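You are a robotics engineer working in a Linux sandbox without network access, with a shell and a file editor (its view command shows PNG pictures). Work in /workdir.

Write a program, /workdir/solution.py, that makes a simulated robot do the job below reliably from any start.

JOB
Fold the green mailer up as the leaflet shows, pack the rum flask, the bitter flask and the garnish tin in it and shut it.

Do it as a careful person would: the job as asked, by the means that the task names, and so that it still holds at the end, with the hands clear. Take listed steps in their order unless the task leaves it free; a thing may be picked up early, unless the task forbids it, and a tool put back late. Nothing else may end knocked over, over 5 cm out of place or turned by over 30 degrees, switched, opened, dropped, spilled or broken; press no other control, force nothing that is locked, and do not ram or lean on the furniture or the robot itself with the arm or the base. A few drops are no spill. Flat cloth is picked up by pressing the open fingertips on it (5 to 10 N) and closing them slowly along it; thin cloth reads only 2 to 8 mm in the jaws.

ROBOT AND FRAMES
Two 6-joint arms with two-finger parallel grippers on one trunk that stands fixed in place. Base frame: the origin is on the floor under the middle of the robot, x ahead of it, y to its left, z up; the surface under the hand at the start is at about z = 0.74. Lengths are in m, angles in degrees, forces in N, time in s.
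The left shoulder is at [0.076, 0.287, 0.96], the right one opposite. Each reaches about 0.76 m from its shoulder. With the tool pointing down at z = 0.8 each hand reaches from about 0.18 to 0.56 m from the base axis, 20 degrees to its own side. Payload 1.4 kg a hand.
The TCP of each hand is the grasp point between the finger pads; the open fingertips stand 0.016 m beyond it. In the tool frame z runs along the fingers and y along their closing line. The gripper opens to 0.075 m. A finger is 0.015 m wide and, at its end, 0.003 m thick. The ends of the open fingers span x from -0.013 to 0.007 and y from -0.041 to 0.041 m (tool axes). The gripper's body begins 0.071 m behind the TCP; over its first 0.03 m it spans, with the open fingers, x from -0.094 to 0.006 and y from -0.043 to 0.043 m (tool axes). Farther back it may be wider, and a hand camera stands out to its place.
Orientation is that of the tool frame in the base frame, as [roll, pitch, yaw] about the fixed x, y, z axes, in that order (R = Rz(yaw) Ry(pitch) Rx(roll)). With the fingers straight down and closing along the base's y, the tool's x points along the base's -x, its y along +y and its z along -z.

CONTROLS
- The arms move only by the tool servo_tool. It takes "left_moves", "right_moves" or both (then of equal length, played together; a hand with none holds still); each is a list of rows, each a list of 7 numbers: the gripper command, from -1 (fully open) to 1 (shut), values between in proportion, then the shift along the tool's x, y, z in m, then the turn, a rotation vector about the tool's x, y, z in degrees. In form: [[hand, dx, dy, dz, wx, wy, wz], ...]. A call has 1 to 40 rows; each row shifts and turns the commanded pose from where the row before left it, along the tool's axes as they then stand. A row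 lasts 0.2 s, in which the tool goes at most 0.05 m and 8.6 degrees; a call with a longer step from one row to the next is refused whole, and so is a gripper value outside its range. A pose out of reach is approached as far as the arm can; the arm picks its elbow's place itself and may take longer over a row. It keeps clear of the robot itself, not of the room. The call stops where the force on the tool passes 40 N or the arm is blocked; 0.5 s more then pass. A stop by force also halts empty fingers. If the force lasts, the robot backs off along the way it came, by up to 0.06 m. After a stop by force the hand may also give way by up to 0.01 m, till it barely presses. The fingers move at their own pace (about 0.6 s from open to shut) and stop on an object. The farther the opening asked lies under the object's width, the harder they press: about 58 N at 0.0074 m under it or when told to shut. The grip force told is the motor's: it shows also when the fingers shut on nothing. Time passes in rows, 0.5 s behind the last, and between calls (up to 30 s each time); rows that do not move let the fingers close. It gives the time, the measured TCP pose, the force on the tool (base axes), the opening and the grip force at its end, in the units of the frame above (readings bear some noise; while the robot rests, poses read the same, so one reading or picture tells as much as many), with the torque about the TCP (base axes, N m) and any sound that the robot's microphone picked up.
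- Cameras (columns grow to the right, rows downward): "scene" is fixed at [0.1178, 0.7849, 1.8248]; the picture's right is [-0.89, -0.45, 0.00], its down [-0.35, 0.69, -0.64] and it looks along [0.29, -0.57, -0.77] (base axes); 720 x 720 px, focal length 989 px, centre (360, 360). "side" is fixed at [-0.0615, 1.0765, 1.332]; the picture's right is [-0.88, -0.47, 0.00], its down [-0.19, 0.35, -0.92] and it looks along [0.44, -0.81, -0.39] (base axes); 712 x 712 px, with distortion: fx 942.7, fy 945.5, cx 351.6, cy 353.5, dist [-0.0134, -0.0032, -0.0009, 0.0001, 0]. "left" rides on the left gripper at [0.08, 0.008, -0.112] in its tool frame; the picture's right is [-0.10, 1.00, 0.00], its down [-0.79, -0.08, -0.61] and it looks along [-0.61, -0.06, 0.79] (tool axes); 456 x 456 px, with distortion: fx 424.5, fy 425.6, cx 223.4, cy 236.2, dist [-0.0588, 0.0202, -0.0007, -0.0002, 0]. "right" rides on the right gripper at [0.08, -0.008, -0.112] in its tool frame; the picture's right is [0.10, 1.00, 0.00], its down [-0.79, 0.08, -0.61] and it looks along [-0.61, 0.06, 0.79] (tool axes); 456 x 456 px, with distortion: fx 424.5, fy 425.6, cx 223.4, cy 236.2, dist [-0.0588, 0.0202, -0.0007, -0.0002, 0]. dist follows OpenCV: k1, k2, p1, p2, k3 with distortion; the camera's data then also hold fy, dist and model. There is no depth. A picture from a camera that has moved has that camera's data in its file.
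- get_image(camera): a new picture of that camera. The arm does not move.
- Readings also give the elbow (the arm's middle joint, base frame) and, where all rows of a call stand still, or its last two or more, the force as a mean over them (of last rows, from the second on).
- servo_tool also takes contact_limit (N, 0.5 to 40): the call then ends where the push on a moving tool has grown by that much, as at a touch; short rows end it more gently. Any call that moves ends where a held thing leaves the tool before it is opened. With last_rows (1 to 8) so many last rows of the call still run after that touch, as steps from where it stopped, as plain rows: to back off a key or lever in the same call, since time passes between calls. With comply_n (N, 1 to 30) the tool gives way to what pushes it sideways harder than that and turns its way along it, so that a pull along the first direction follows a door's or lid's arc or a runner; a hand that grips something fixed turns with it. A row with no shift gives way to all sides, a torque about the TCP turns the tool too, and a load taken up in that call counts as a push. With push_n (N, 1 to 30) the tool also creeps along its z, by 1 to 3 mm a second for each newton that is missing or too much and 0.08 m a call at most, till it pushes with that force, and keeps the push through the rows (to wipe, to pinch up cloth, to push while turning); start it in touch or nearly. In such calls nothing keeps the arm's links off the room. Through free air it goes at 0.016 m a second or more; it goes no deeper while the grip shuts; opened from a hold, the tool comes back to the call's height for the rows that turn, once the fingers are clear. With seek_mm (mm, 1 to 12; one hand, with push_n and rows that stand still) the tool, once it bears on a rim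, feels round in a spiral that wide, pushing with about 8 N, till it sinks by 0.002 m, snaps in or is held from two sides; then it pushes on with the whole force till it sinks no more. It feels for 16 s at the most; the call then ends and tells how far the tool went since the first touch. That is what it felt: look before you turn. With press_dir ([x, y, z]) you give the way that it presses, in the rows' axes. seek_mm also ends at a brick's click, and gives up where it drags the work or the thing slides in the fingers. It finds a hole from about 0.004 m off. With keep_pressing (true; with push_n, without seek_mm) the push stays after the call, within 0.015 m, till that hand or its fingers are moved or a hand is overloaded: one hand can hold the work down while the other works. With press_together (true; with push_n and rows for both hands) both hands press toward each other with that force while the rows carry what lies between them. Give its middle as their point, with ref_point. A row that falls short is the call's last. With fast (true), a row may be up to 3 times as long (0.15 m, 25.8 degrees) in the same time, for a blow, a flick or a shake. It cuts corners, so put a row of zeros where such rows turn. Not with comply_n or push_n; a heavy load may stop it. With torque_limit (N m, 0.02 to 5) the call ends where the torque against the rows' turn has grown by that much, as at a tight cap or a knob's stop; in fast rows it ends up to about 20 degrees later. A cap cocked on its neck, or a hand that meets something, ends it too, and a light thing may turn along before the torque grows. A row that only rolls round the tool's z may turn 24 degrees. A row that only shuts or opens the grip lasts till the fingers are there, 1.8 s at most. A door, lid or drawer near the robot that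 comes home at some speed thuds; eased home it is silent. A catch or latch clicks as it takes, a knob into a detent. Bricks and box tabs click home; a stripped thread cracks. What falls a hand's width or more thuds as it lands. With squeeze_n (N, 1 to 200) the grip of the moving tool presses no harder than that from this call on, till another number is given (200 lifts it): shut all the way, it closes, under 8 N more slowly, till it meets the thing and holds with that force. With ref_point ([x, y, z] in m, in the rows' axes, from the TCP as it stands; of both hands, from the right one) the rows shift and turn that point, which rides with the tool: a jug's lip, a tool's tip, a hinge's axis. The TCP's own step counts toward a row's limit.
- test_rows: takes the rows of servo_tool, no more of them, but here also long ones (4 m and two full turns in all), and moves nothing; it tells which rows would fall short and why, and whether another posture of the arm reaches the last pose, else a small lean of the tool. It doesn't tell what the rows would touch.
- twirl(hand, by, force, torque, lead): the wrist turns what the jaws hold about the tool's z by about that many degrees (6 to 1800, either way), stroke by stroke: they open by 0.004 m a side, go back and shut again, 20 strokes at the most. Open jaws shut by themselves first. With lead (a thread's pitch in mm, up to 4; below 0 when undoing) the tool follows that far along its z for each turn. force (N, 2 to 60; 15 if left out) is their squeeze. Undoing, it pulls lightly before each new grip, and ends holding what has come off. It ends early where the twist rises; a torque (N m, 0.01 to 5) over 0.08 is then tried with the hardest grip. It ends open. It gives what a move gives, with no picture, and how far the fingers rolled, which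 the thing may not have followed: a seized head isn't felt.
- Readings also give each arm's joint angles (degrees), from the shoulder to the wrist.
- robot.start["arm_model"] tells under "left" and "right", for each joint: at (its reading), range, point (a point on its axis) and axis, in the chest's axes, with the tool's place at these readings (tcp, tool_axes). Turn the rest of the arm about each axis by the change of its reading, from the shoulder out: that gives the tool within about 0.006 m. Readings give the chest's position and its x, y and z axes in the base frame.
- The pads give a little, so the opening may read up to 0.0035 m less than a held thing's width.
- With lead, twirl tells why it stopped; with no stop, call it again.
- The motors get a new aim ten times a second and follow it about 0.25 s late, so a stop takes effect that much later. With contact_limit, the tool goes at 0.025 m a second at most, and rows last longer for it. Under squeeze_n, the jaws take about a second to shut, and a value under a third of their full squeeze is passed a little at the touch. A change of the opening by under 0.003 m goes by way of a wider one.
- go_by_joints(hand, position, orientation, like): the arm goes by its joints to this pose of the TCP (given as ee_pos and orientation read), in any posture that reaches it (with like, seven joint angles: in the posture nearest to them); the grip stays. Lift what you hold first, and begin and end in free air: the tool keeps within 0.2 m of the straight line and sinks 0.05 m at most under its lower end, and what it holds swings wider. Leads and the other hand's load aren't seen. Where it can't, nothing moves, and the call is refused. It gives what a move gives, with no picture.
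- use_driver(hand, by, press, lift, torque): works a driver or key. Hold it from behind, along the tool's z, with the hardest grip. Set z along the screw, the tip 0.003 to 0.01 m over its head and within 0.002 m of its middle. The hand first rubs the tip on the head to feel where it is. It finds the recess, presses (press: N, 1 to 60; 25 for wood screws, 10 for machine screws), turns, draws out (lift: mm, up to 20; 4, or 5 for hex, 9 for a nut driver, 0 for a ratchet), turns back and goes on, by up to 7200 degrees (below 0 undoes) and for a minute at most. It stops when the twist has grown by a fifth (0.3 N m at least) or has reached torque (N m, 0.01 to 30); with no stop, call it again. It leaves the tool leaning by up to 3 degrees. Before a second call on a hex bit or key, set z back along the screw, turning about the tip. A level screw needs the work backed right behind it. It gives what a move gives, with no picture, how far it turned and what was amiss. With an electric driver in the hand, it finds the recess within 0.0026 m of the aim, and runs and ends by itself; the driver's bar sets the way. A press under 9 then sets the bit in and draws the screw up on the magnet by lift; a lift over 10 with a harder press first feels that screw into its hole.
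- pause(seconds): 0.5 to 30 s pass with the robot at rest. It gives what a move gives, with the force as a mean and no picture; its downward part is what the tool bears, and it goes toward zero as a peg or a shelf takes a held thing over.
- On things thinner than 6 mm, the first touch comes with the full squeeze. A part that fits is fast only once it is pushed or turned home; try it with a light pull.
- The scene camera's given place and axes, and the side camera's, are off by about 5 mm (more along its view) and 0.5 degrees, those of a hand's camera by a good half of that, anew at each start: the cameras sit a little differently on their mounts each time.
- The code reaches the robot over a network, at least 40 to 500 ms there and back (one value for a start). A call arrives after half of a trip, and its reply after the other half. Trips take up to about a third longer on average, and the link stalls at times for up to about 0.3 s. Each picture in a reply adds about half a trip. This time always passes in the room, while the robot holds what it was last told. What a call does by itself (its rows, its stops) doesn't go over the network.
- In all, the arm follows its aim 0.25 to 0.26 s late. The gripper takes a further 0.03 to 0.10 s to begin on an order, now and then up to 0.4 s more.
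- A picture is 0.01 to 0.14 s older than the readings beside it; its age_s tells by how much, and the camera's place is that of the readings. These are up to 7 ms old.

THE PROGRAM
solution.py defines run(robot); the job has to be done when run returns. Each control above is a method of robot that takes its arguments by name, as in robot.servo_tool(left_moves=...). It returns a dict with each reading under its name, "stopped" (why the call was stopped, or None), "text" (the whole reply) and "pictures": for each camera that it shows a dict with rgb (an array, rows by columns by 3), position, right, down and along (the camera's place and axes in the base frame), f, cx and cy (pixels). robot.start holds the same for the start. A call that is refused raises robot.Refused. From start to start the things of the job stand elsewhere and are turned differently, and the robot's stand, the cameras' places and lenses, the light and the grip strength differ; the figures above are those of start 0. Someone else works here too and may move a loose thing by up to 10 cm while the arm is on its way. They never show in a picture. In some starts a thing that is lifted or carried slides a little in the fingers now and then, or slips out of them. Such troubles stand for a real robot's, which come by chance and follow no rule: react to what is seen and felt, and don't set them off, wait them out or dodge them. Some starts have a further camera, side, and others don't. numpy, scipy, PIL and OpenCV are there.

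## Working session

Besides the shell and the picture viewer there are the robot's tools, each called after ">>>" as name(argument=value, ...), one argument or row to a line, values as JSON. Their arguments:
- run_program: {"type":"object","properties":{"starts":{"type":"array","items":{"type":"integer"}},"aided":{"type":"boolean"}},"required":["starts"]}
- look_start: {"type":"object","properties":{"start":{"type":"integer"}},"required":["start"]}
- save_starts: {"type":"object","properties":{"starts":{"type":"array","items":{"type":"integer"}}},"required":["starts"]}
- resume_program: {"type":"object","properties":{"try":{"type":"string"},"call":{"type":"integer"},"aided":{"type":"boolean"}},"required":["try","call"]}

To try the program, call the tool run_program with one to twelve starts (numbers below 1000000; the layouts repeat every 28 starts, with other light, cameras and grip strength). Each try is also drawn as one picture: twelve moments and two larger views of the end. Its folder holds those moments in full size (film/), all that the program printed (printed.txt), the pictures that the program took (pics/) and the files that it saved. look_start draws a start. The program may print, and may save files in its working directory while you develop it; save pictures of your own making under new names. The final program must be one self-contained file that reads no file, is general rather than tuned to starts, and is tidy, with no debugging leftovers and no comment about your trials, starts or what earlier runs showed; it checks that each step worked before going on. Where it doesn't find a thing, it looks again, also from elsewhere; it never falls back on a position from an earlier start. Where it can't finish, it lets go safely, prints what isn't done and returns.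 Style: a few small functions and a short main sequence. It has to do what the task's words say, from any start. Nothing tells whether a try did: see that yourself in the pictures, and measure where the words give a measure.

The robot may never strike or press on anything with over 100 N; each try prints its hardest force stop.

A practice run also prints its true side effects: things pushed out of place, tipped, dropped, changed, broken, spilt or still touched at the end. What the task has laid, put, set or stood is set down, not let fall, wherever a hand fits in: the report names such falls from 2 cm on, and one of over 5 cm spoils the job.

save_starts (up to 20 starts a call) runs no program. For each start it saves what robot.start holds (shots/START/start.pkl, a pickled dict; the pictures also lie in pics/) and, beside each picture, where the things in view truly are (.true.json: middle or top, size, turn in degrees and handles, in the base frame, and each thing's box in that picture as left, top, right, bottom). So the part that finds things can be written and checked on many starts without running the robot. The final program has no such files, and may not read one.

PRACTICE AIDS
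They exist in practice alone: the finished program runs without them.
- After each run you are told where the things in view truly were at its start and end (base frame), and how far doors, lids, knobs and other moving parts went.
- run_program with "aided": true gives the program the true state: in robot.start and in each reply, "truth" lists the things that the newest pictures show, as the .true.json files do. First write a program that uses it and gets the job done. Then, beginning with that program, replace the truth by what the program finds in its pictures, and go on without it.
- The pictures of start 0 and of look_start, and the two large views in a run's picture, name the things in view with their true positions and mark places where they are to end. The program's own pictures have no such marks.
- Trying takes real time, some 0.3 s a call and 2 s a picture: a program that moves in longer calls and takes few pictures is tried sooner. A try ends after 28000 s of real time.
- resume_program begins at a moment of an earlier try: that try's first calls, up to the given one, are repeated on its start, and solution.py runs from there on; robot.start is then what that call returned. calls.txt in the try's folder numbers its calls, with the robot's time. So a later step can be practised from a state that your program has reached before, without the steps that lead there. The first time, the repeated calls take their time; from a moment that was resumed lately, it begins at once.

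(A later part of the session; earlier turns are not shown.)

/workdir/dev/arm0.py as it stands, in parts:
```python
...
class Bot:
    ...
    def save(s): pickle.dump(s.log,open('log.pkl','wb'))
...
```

```bash
cd /workdir; cmp solution.py /tmp/sol_087.py && echo same; ls runs/087_start262 runs/087_start262/film; tail -n 25 runs/087_start262/printed.txt
python3 - <<'E'
import glob
from PIL import Image, ImageDraw
S=[252,253,271,272,261,257,255,258,262,265,268,275]
W=480
im=Image.new('RGB',(W*4,W*3))
for i,s in enumerate(S):
    f=sorted(glob.glob(f'/workdir/runs/087_start{s}/film/11_*.png'))
    if not f: print('none',s); continue
    a=Image.open(f[-1]).convert('RGB'); print(s,f[-1],a.size)
    a=a.resize((W,W)); ImageDraw.Draw(a).text((8,W-20),str(s),fill=(255,0,0))
    im.paste(a,((i%4)*W,(i//4)*W))
im.save('/tmp/end087.png')
E
```

```text
same
runs/087_start262:
calls.txt
film
film.png
pics
printed.txt
solution.py

runs/087_start262/film:
00_0s.png
01_109s.png
02_282s.png
03_445s.png
04_577s.png
05_734s.png
06_849s.png
07_946s.png
08_1019s.png
09_1081s.png
10_1169s.png
11_1207s.png
Stopped: could not shut the lid. Not done: shut the lid.
252 /workdir/runs/087_start252/film/11_1107s.png (640, 400)
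253 /workdir/runs/087_start253/film/11_1148s.png (640, 400)
271 /workdir/runs/087_start271/film/11_1229s.png (640, 400)
272 /workdir/runs/087_start272/film/11_1041s.png (640, 400)
261 /workdir/runs/087_start261/film/11_1022s.png (640, 400)
257 /workdir/runs/087_start257/film/11_1107s.png (640, 400)
255 /workdir/runs/087_start255/film/11_1104s.png (640, 400)
258 /workdir/runs/087_start258/film/11_964s.png (640, 400)
262 /workdir/runs/087_start262/film/11_1207s.png (640, 400)
265 /workdir/runs/087_start265/film/11_1082s.png (640, 400)
268 /workdir/runs/087_start268/film/11_1113s.png (640, 400)
275 /workdir/runs/087_start275/film/11_1223s.png (640, 400)
```

View /tmp/end087.png

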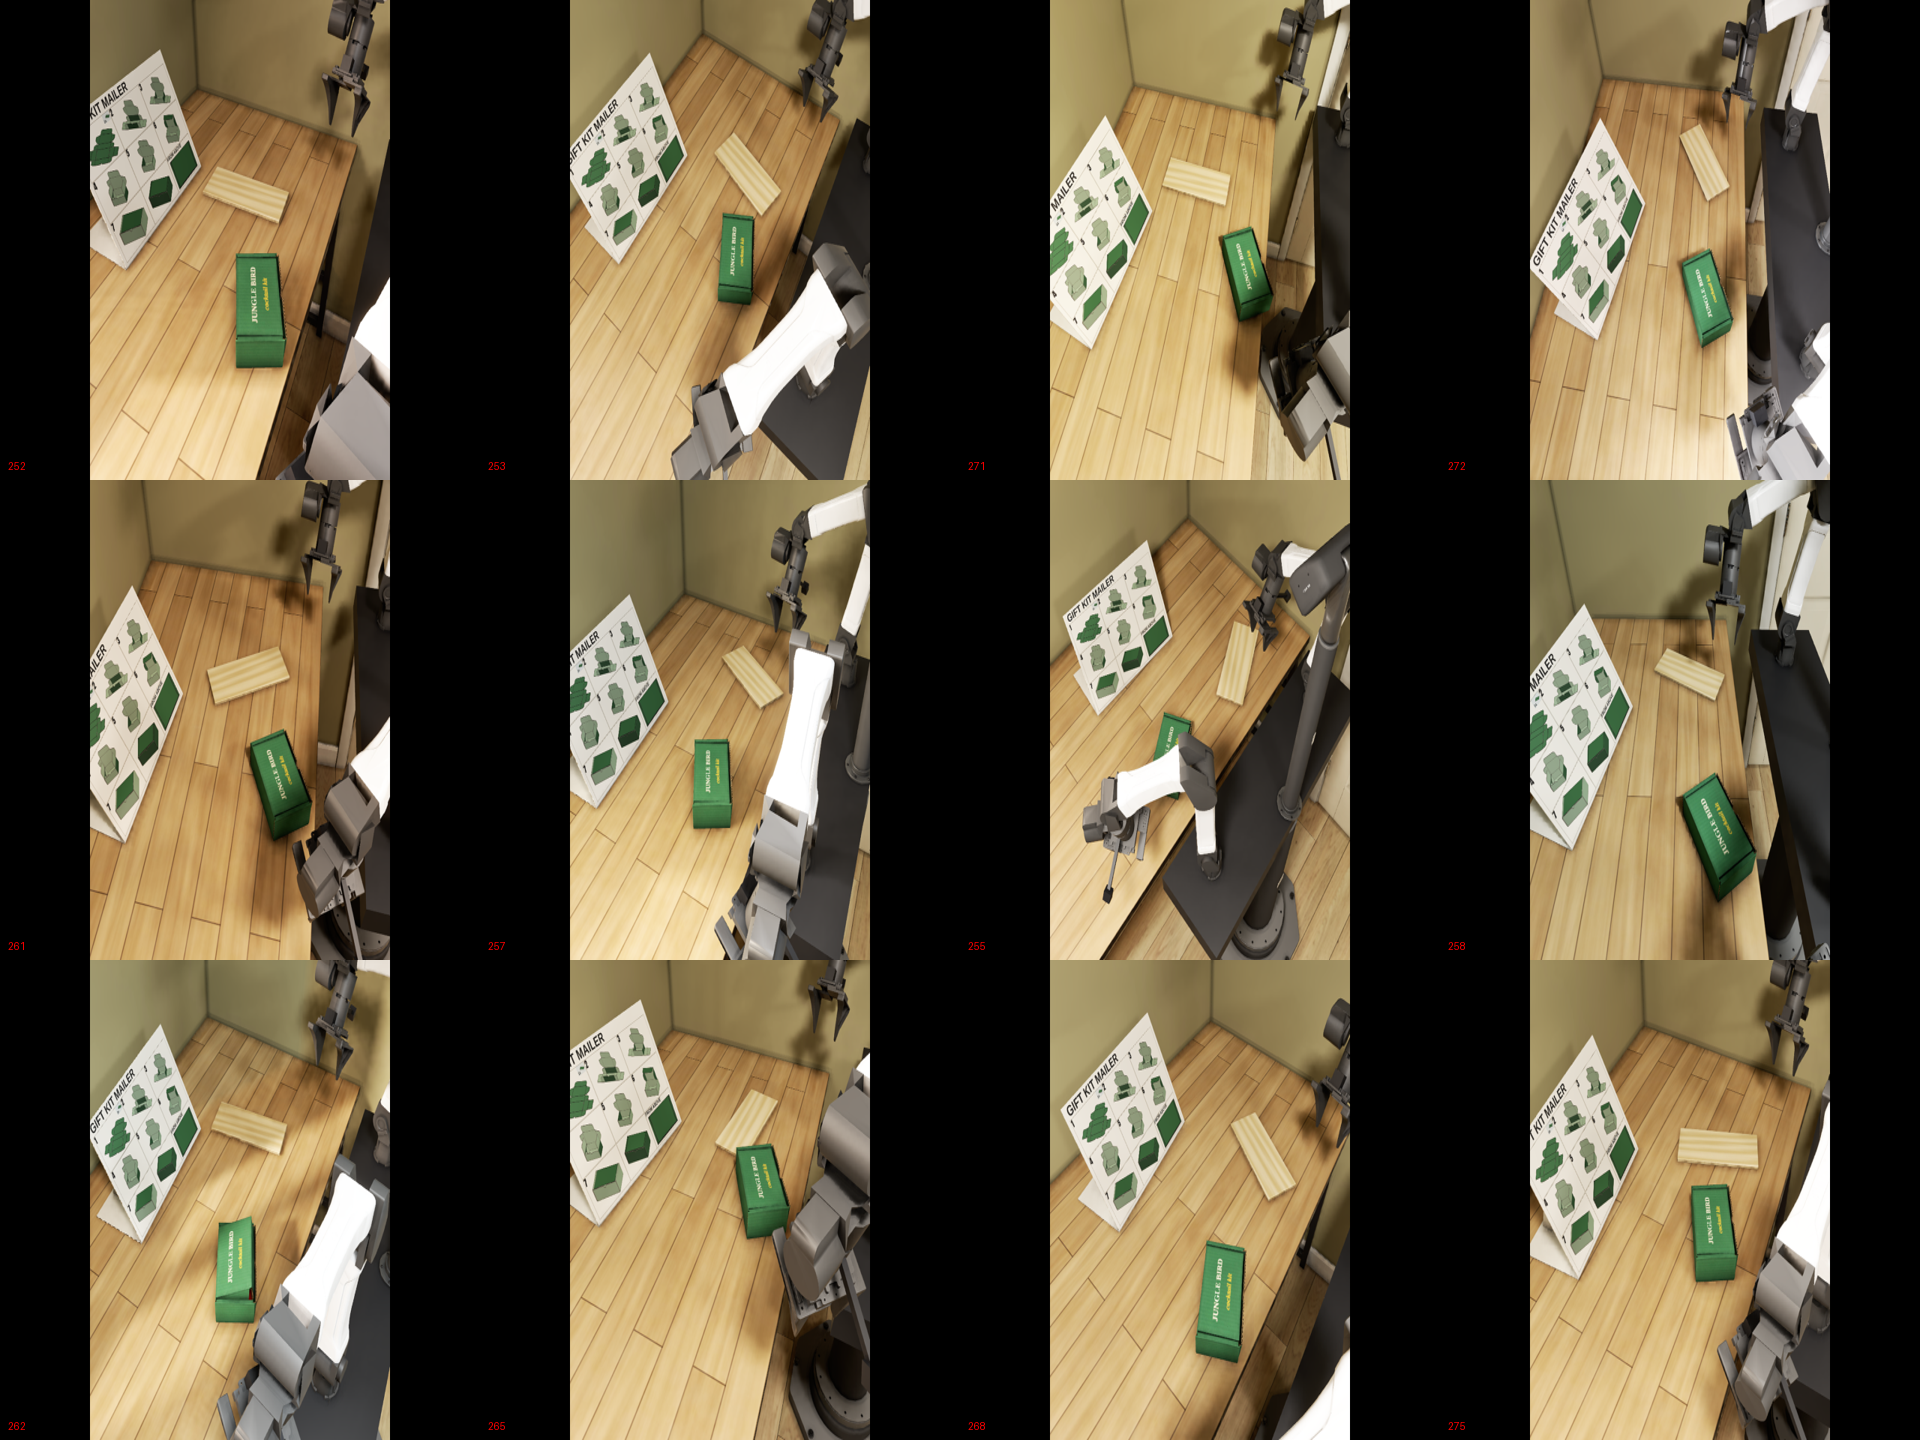

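View /workdir/runs/087_start262/film.png

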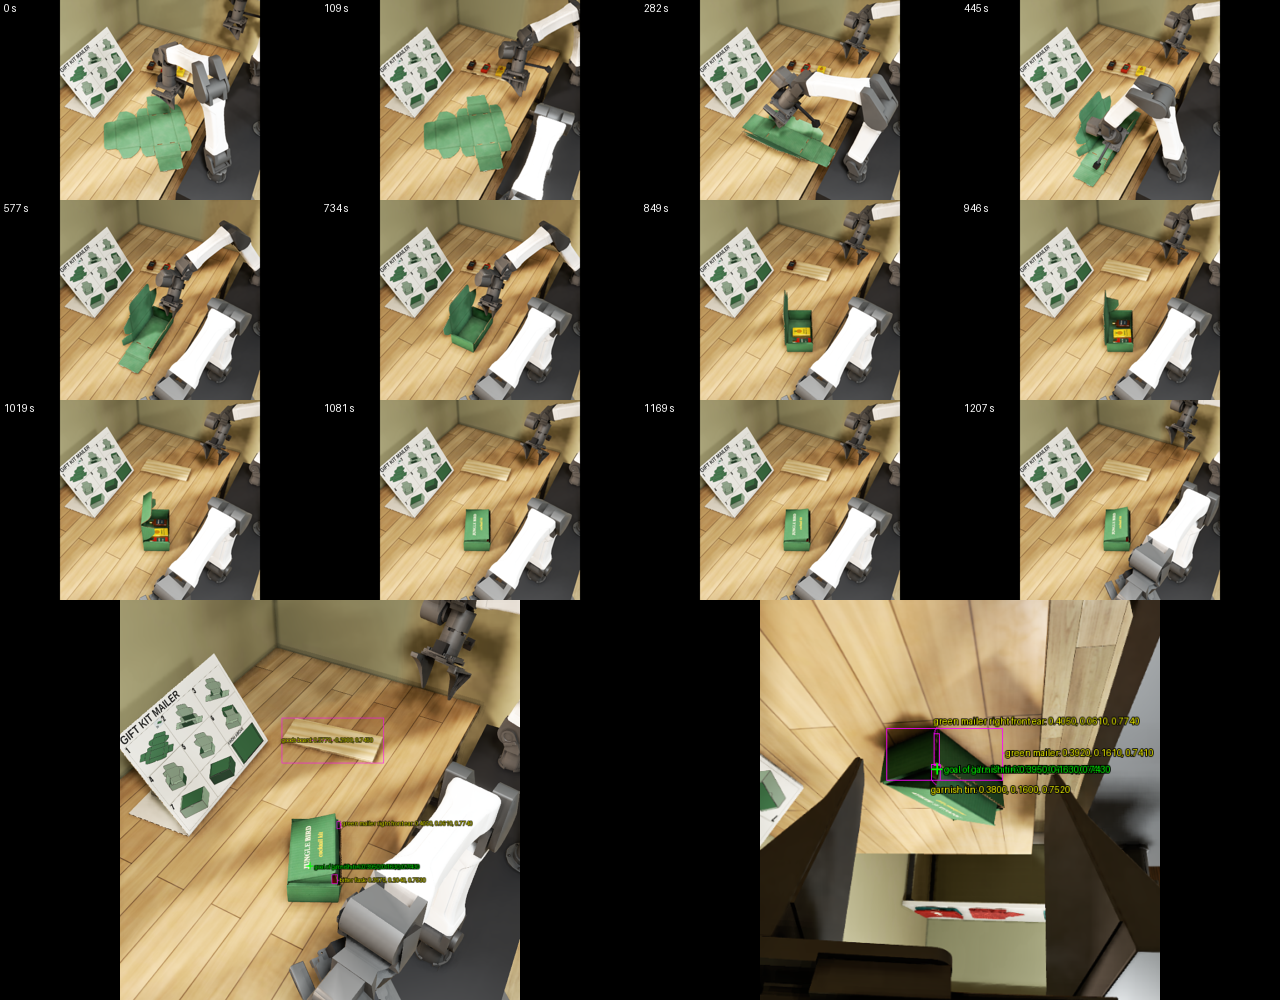

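View /workdir/runs/087_start255/film.png

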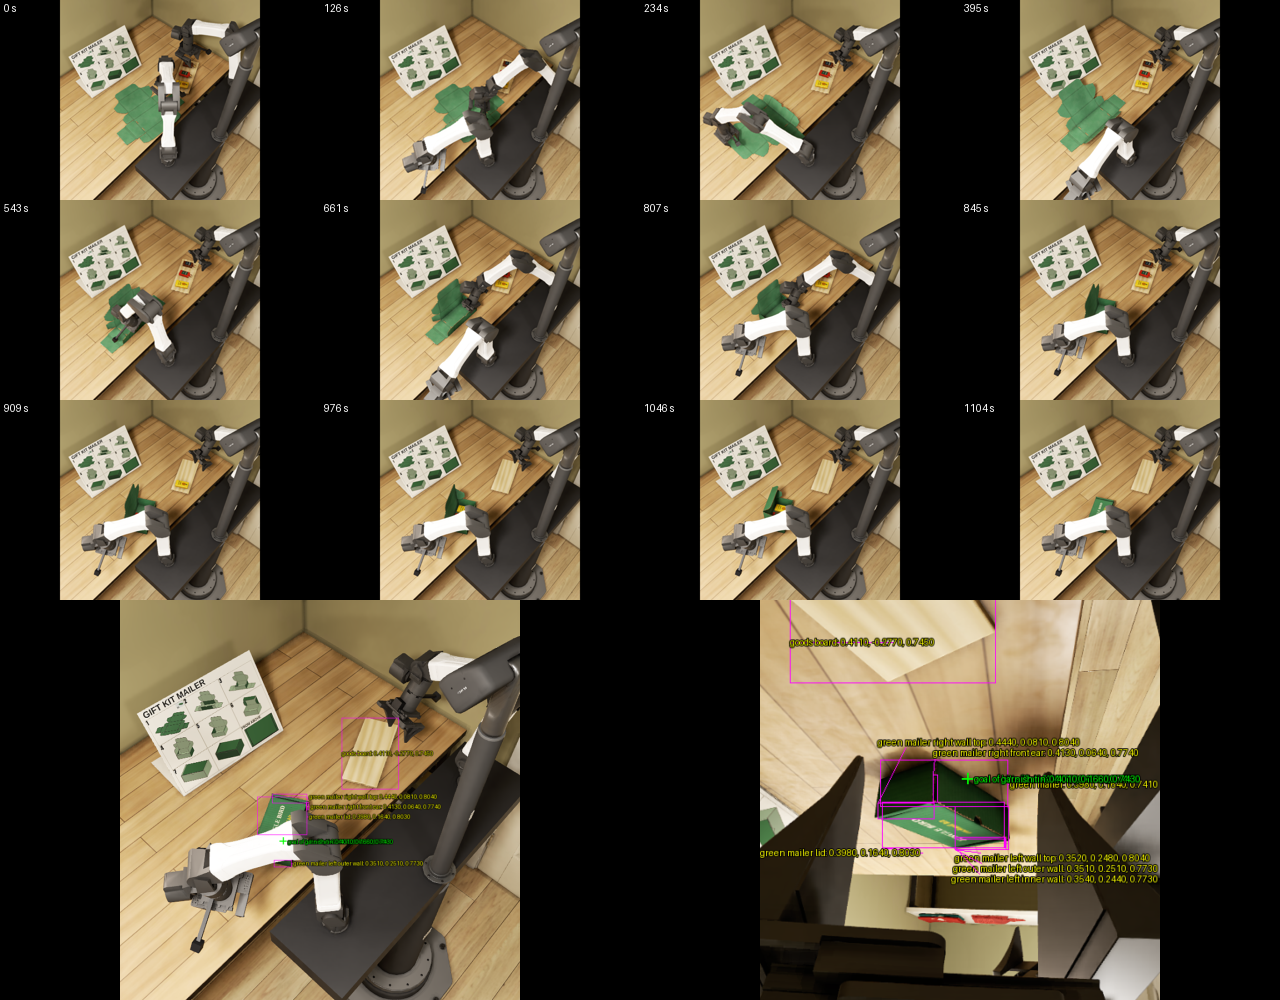

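```bash
cd /workdir; for s in 252 253 271 272 261 257 255 258 262 265 268 275; do echo "== $s"; cat runs/087_start$s/printed.txt; cmp -s solution.py runs/087_start$s/solution.py || echo DIFFERENT; done
```

```text
== 252
The mailer is folded, packed and shut.
== 253
While trying to shut the lid: the tuck flap has come out again.
The mailer is folded, packed and shut.
== 271
While trying to pack the goods: the bitter flask is not in the hand.
The mailer is folded, packed and shut.
== 272
The mailer is folded, packed and shut.
== 261
The mailer is folded, packed and shut.
== 257
While trying to pack the goods: the garnish tin may have moved.
The mailer is folded, packed and shut.
== 255
The mailer is folded, packed and shut.
== 258
The mailer is folded, packed and shut.
== 262
Stopped: could not shut the lid. Not done: shut the lid.
== 265
While trying to pack the goods: the garnish tin is not in the hand.
The mailer is folded, packed and shut.
== 268
The mailer is folded, packed and shut.
== 275
The mailer is folded, packed and shut.
```

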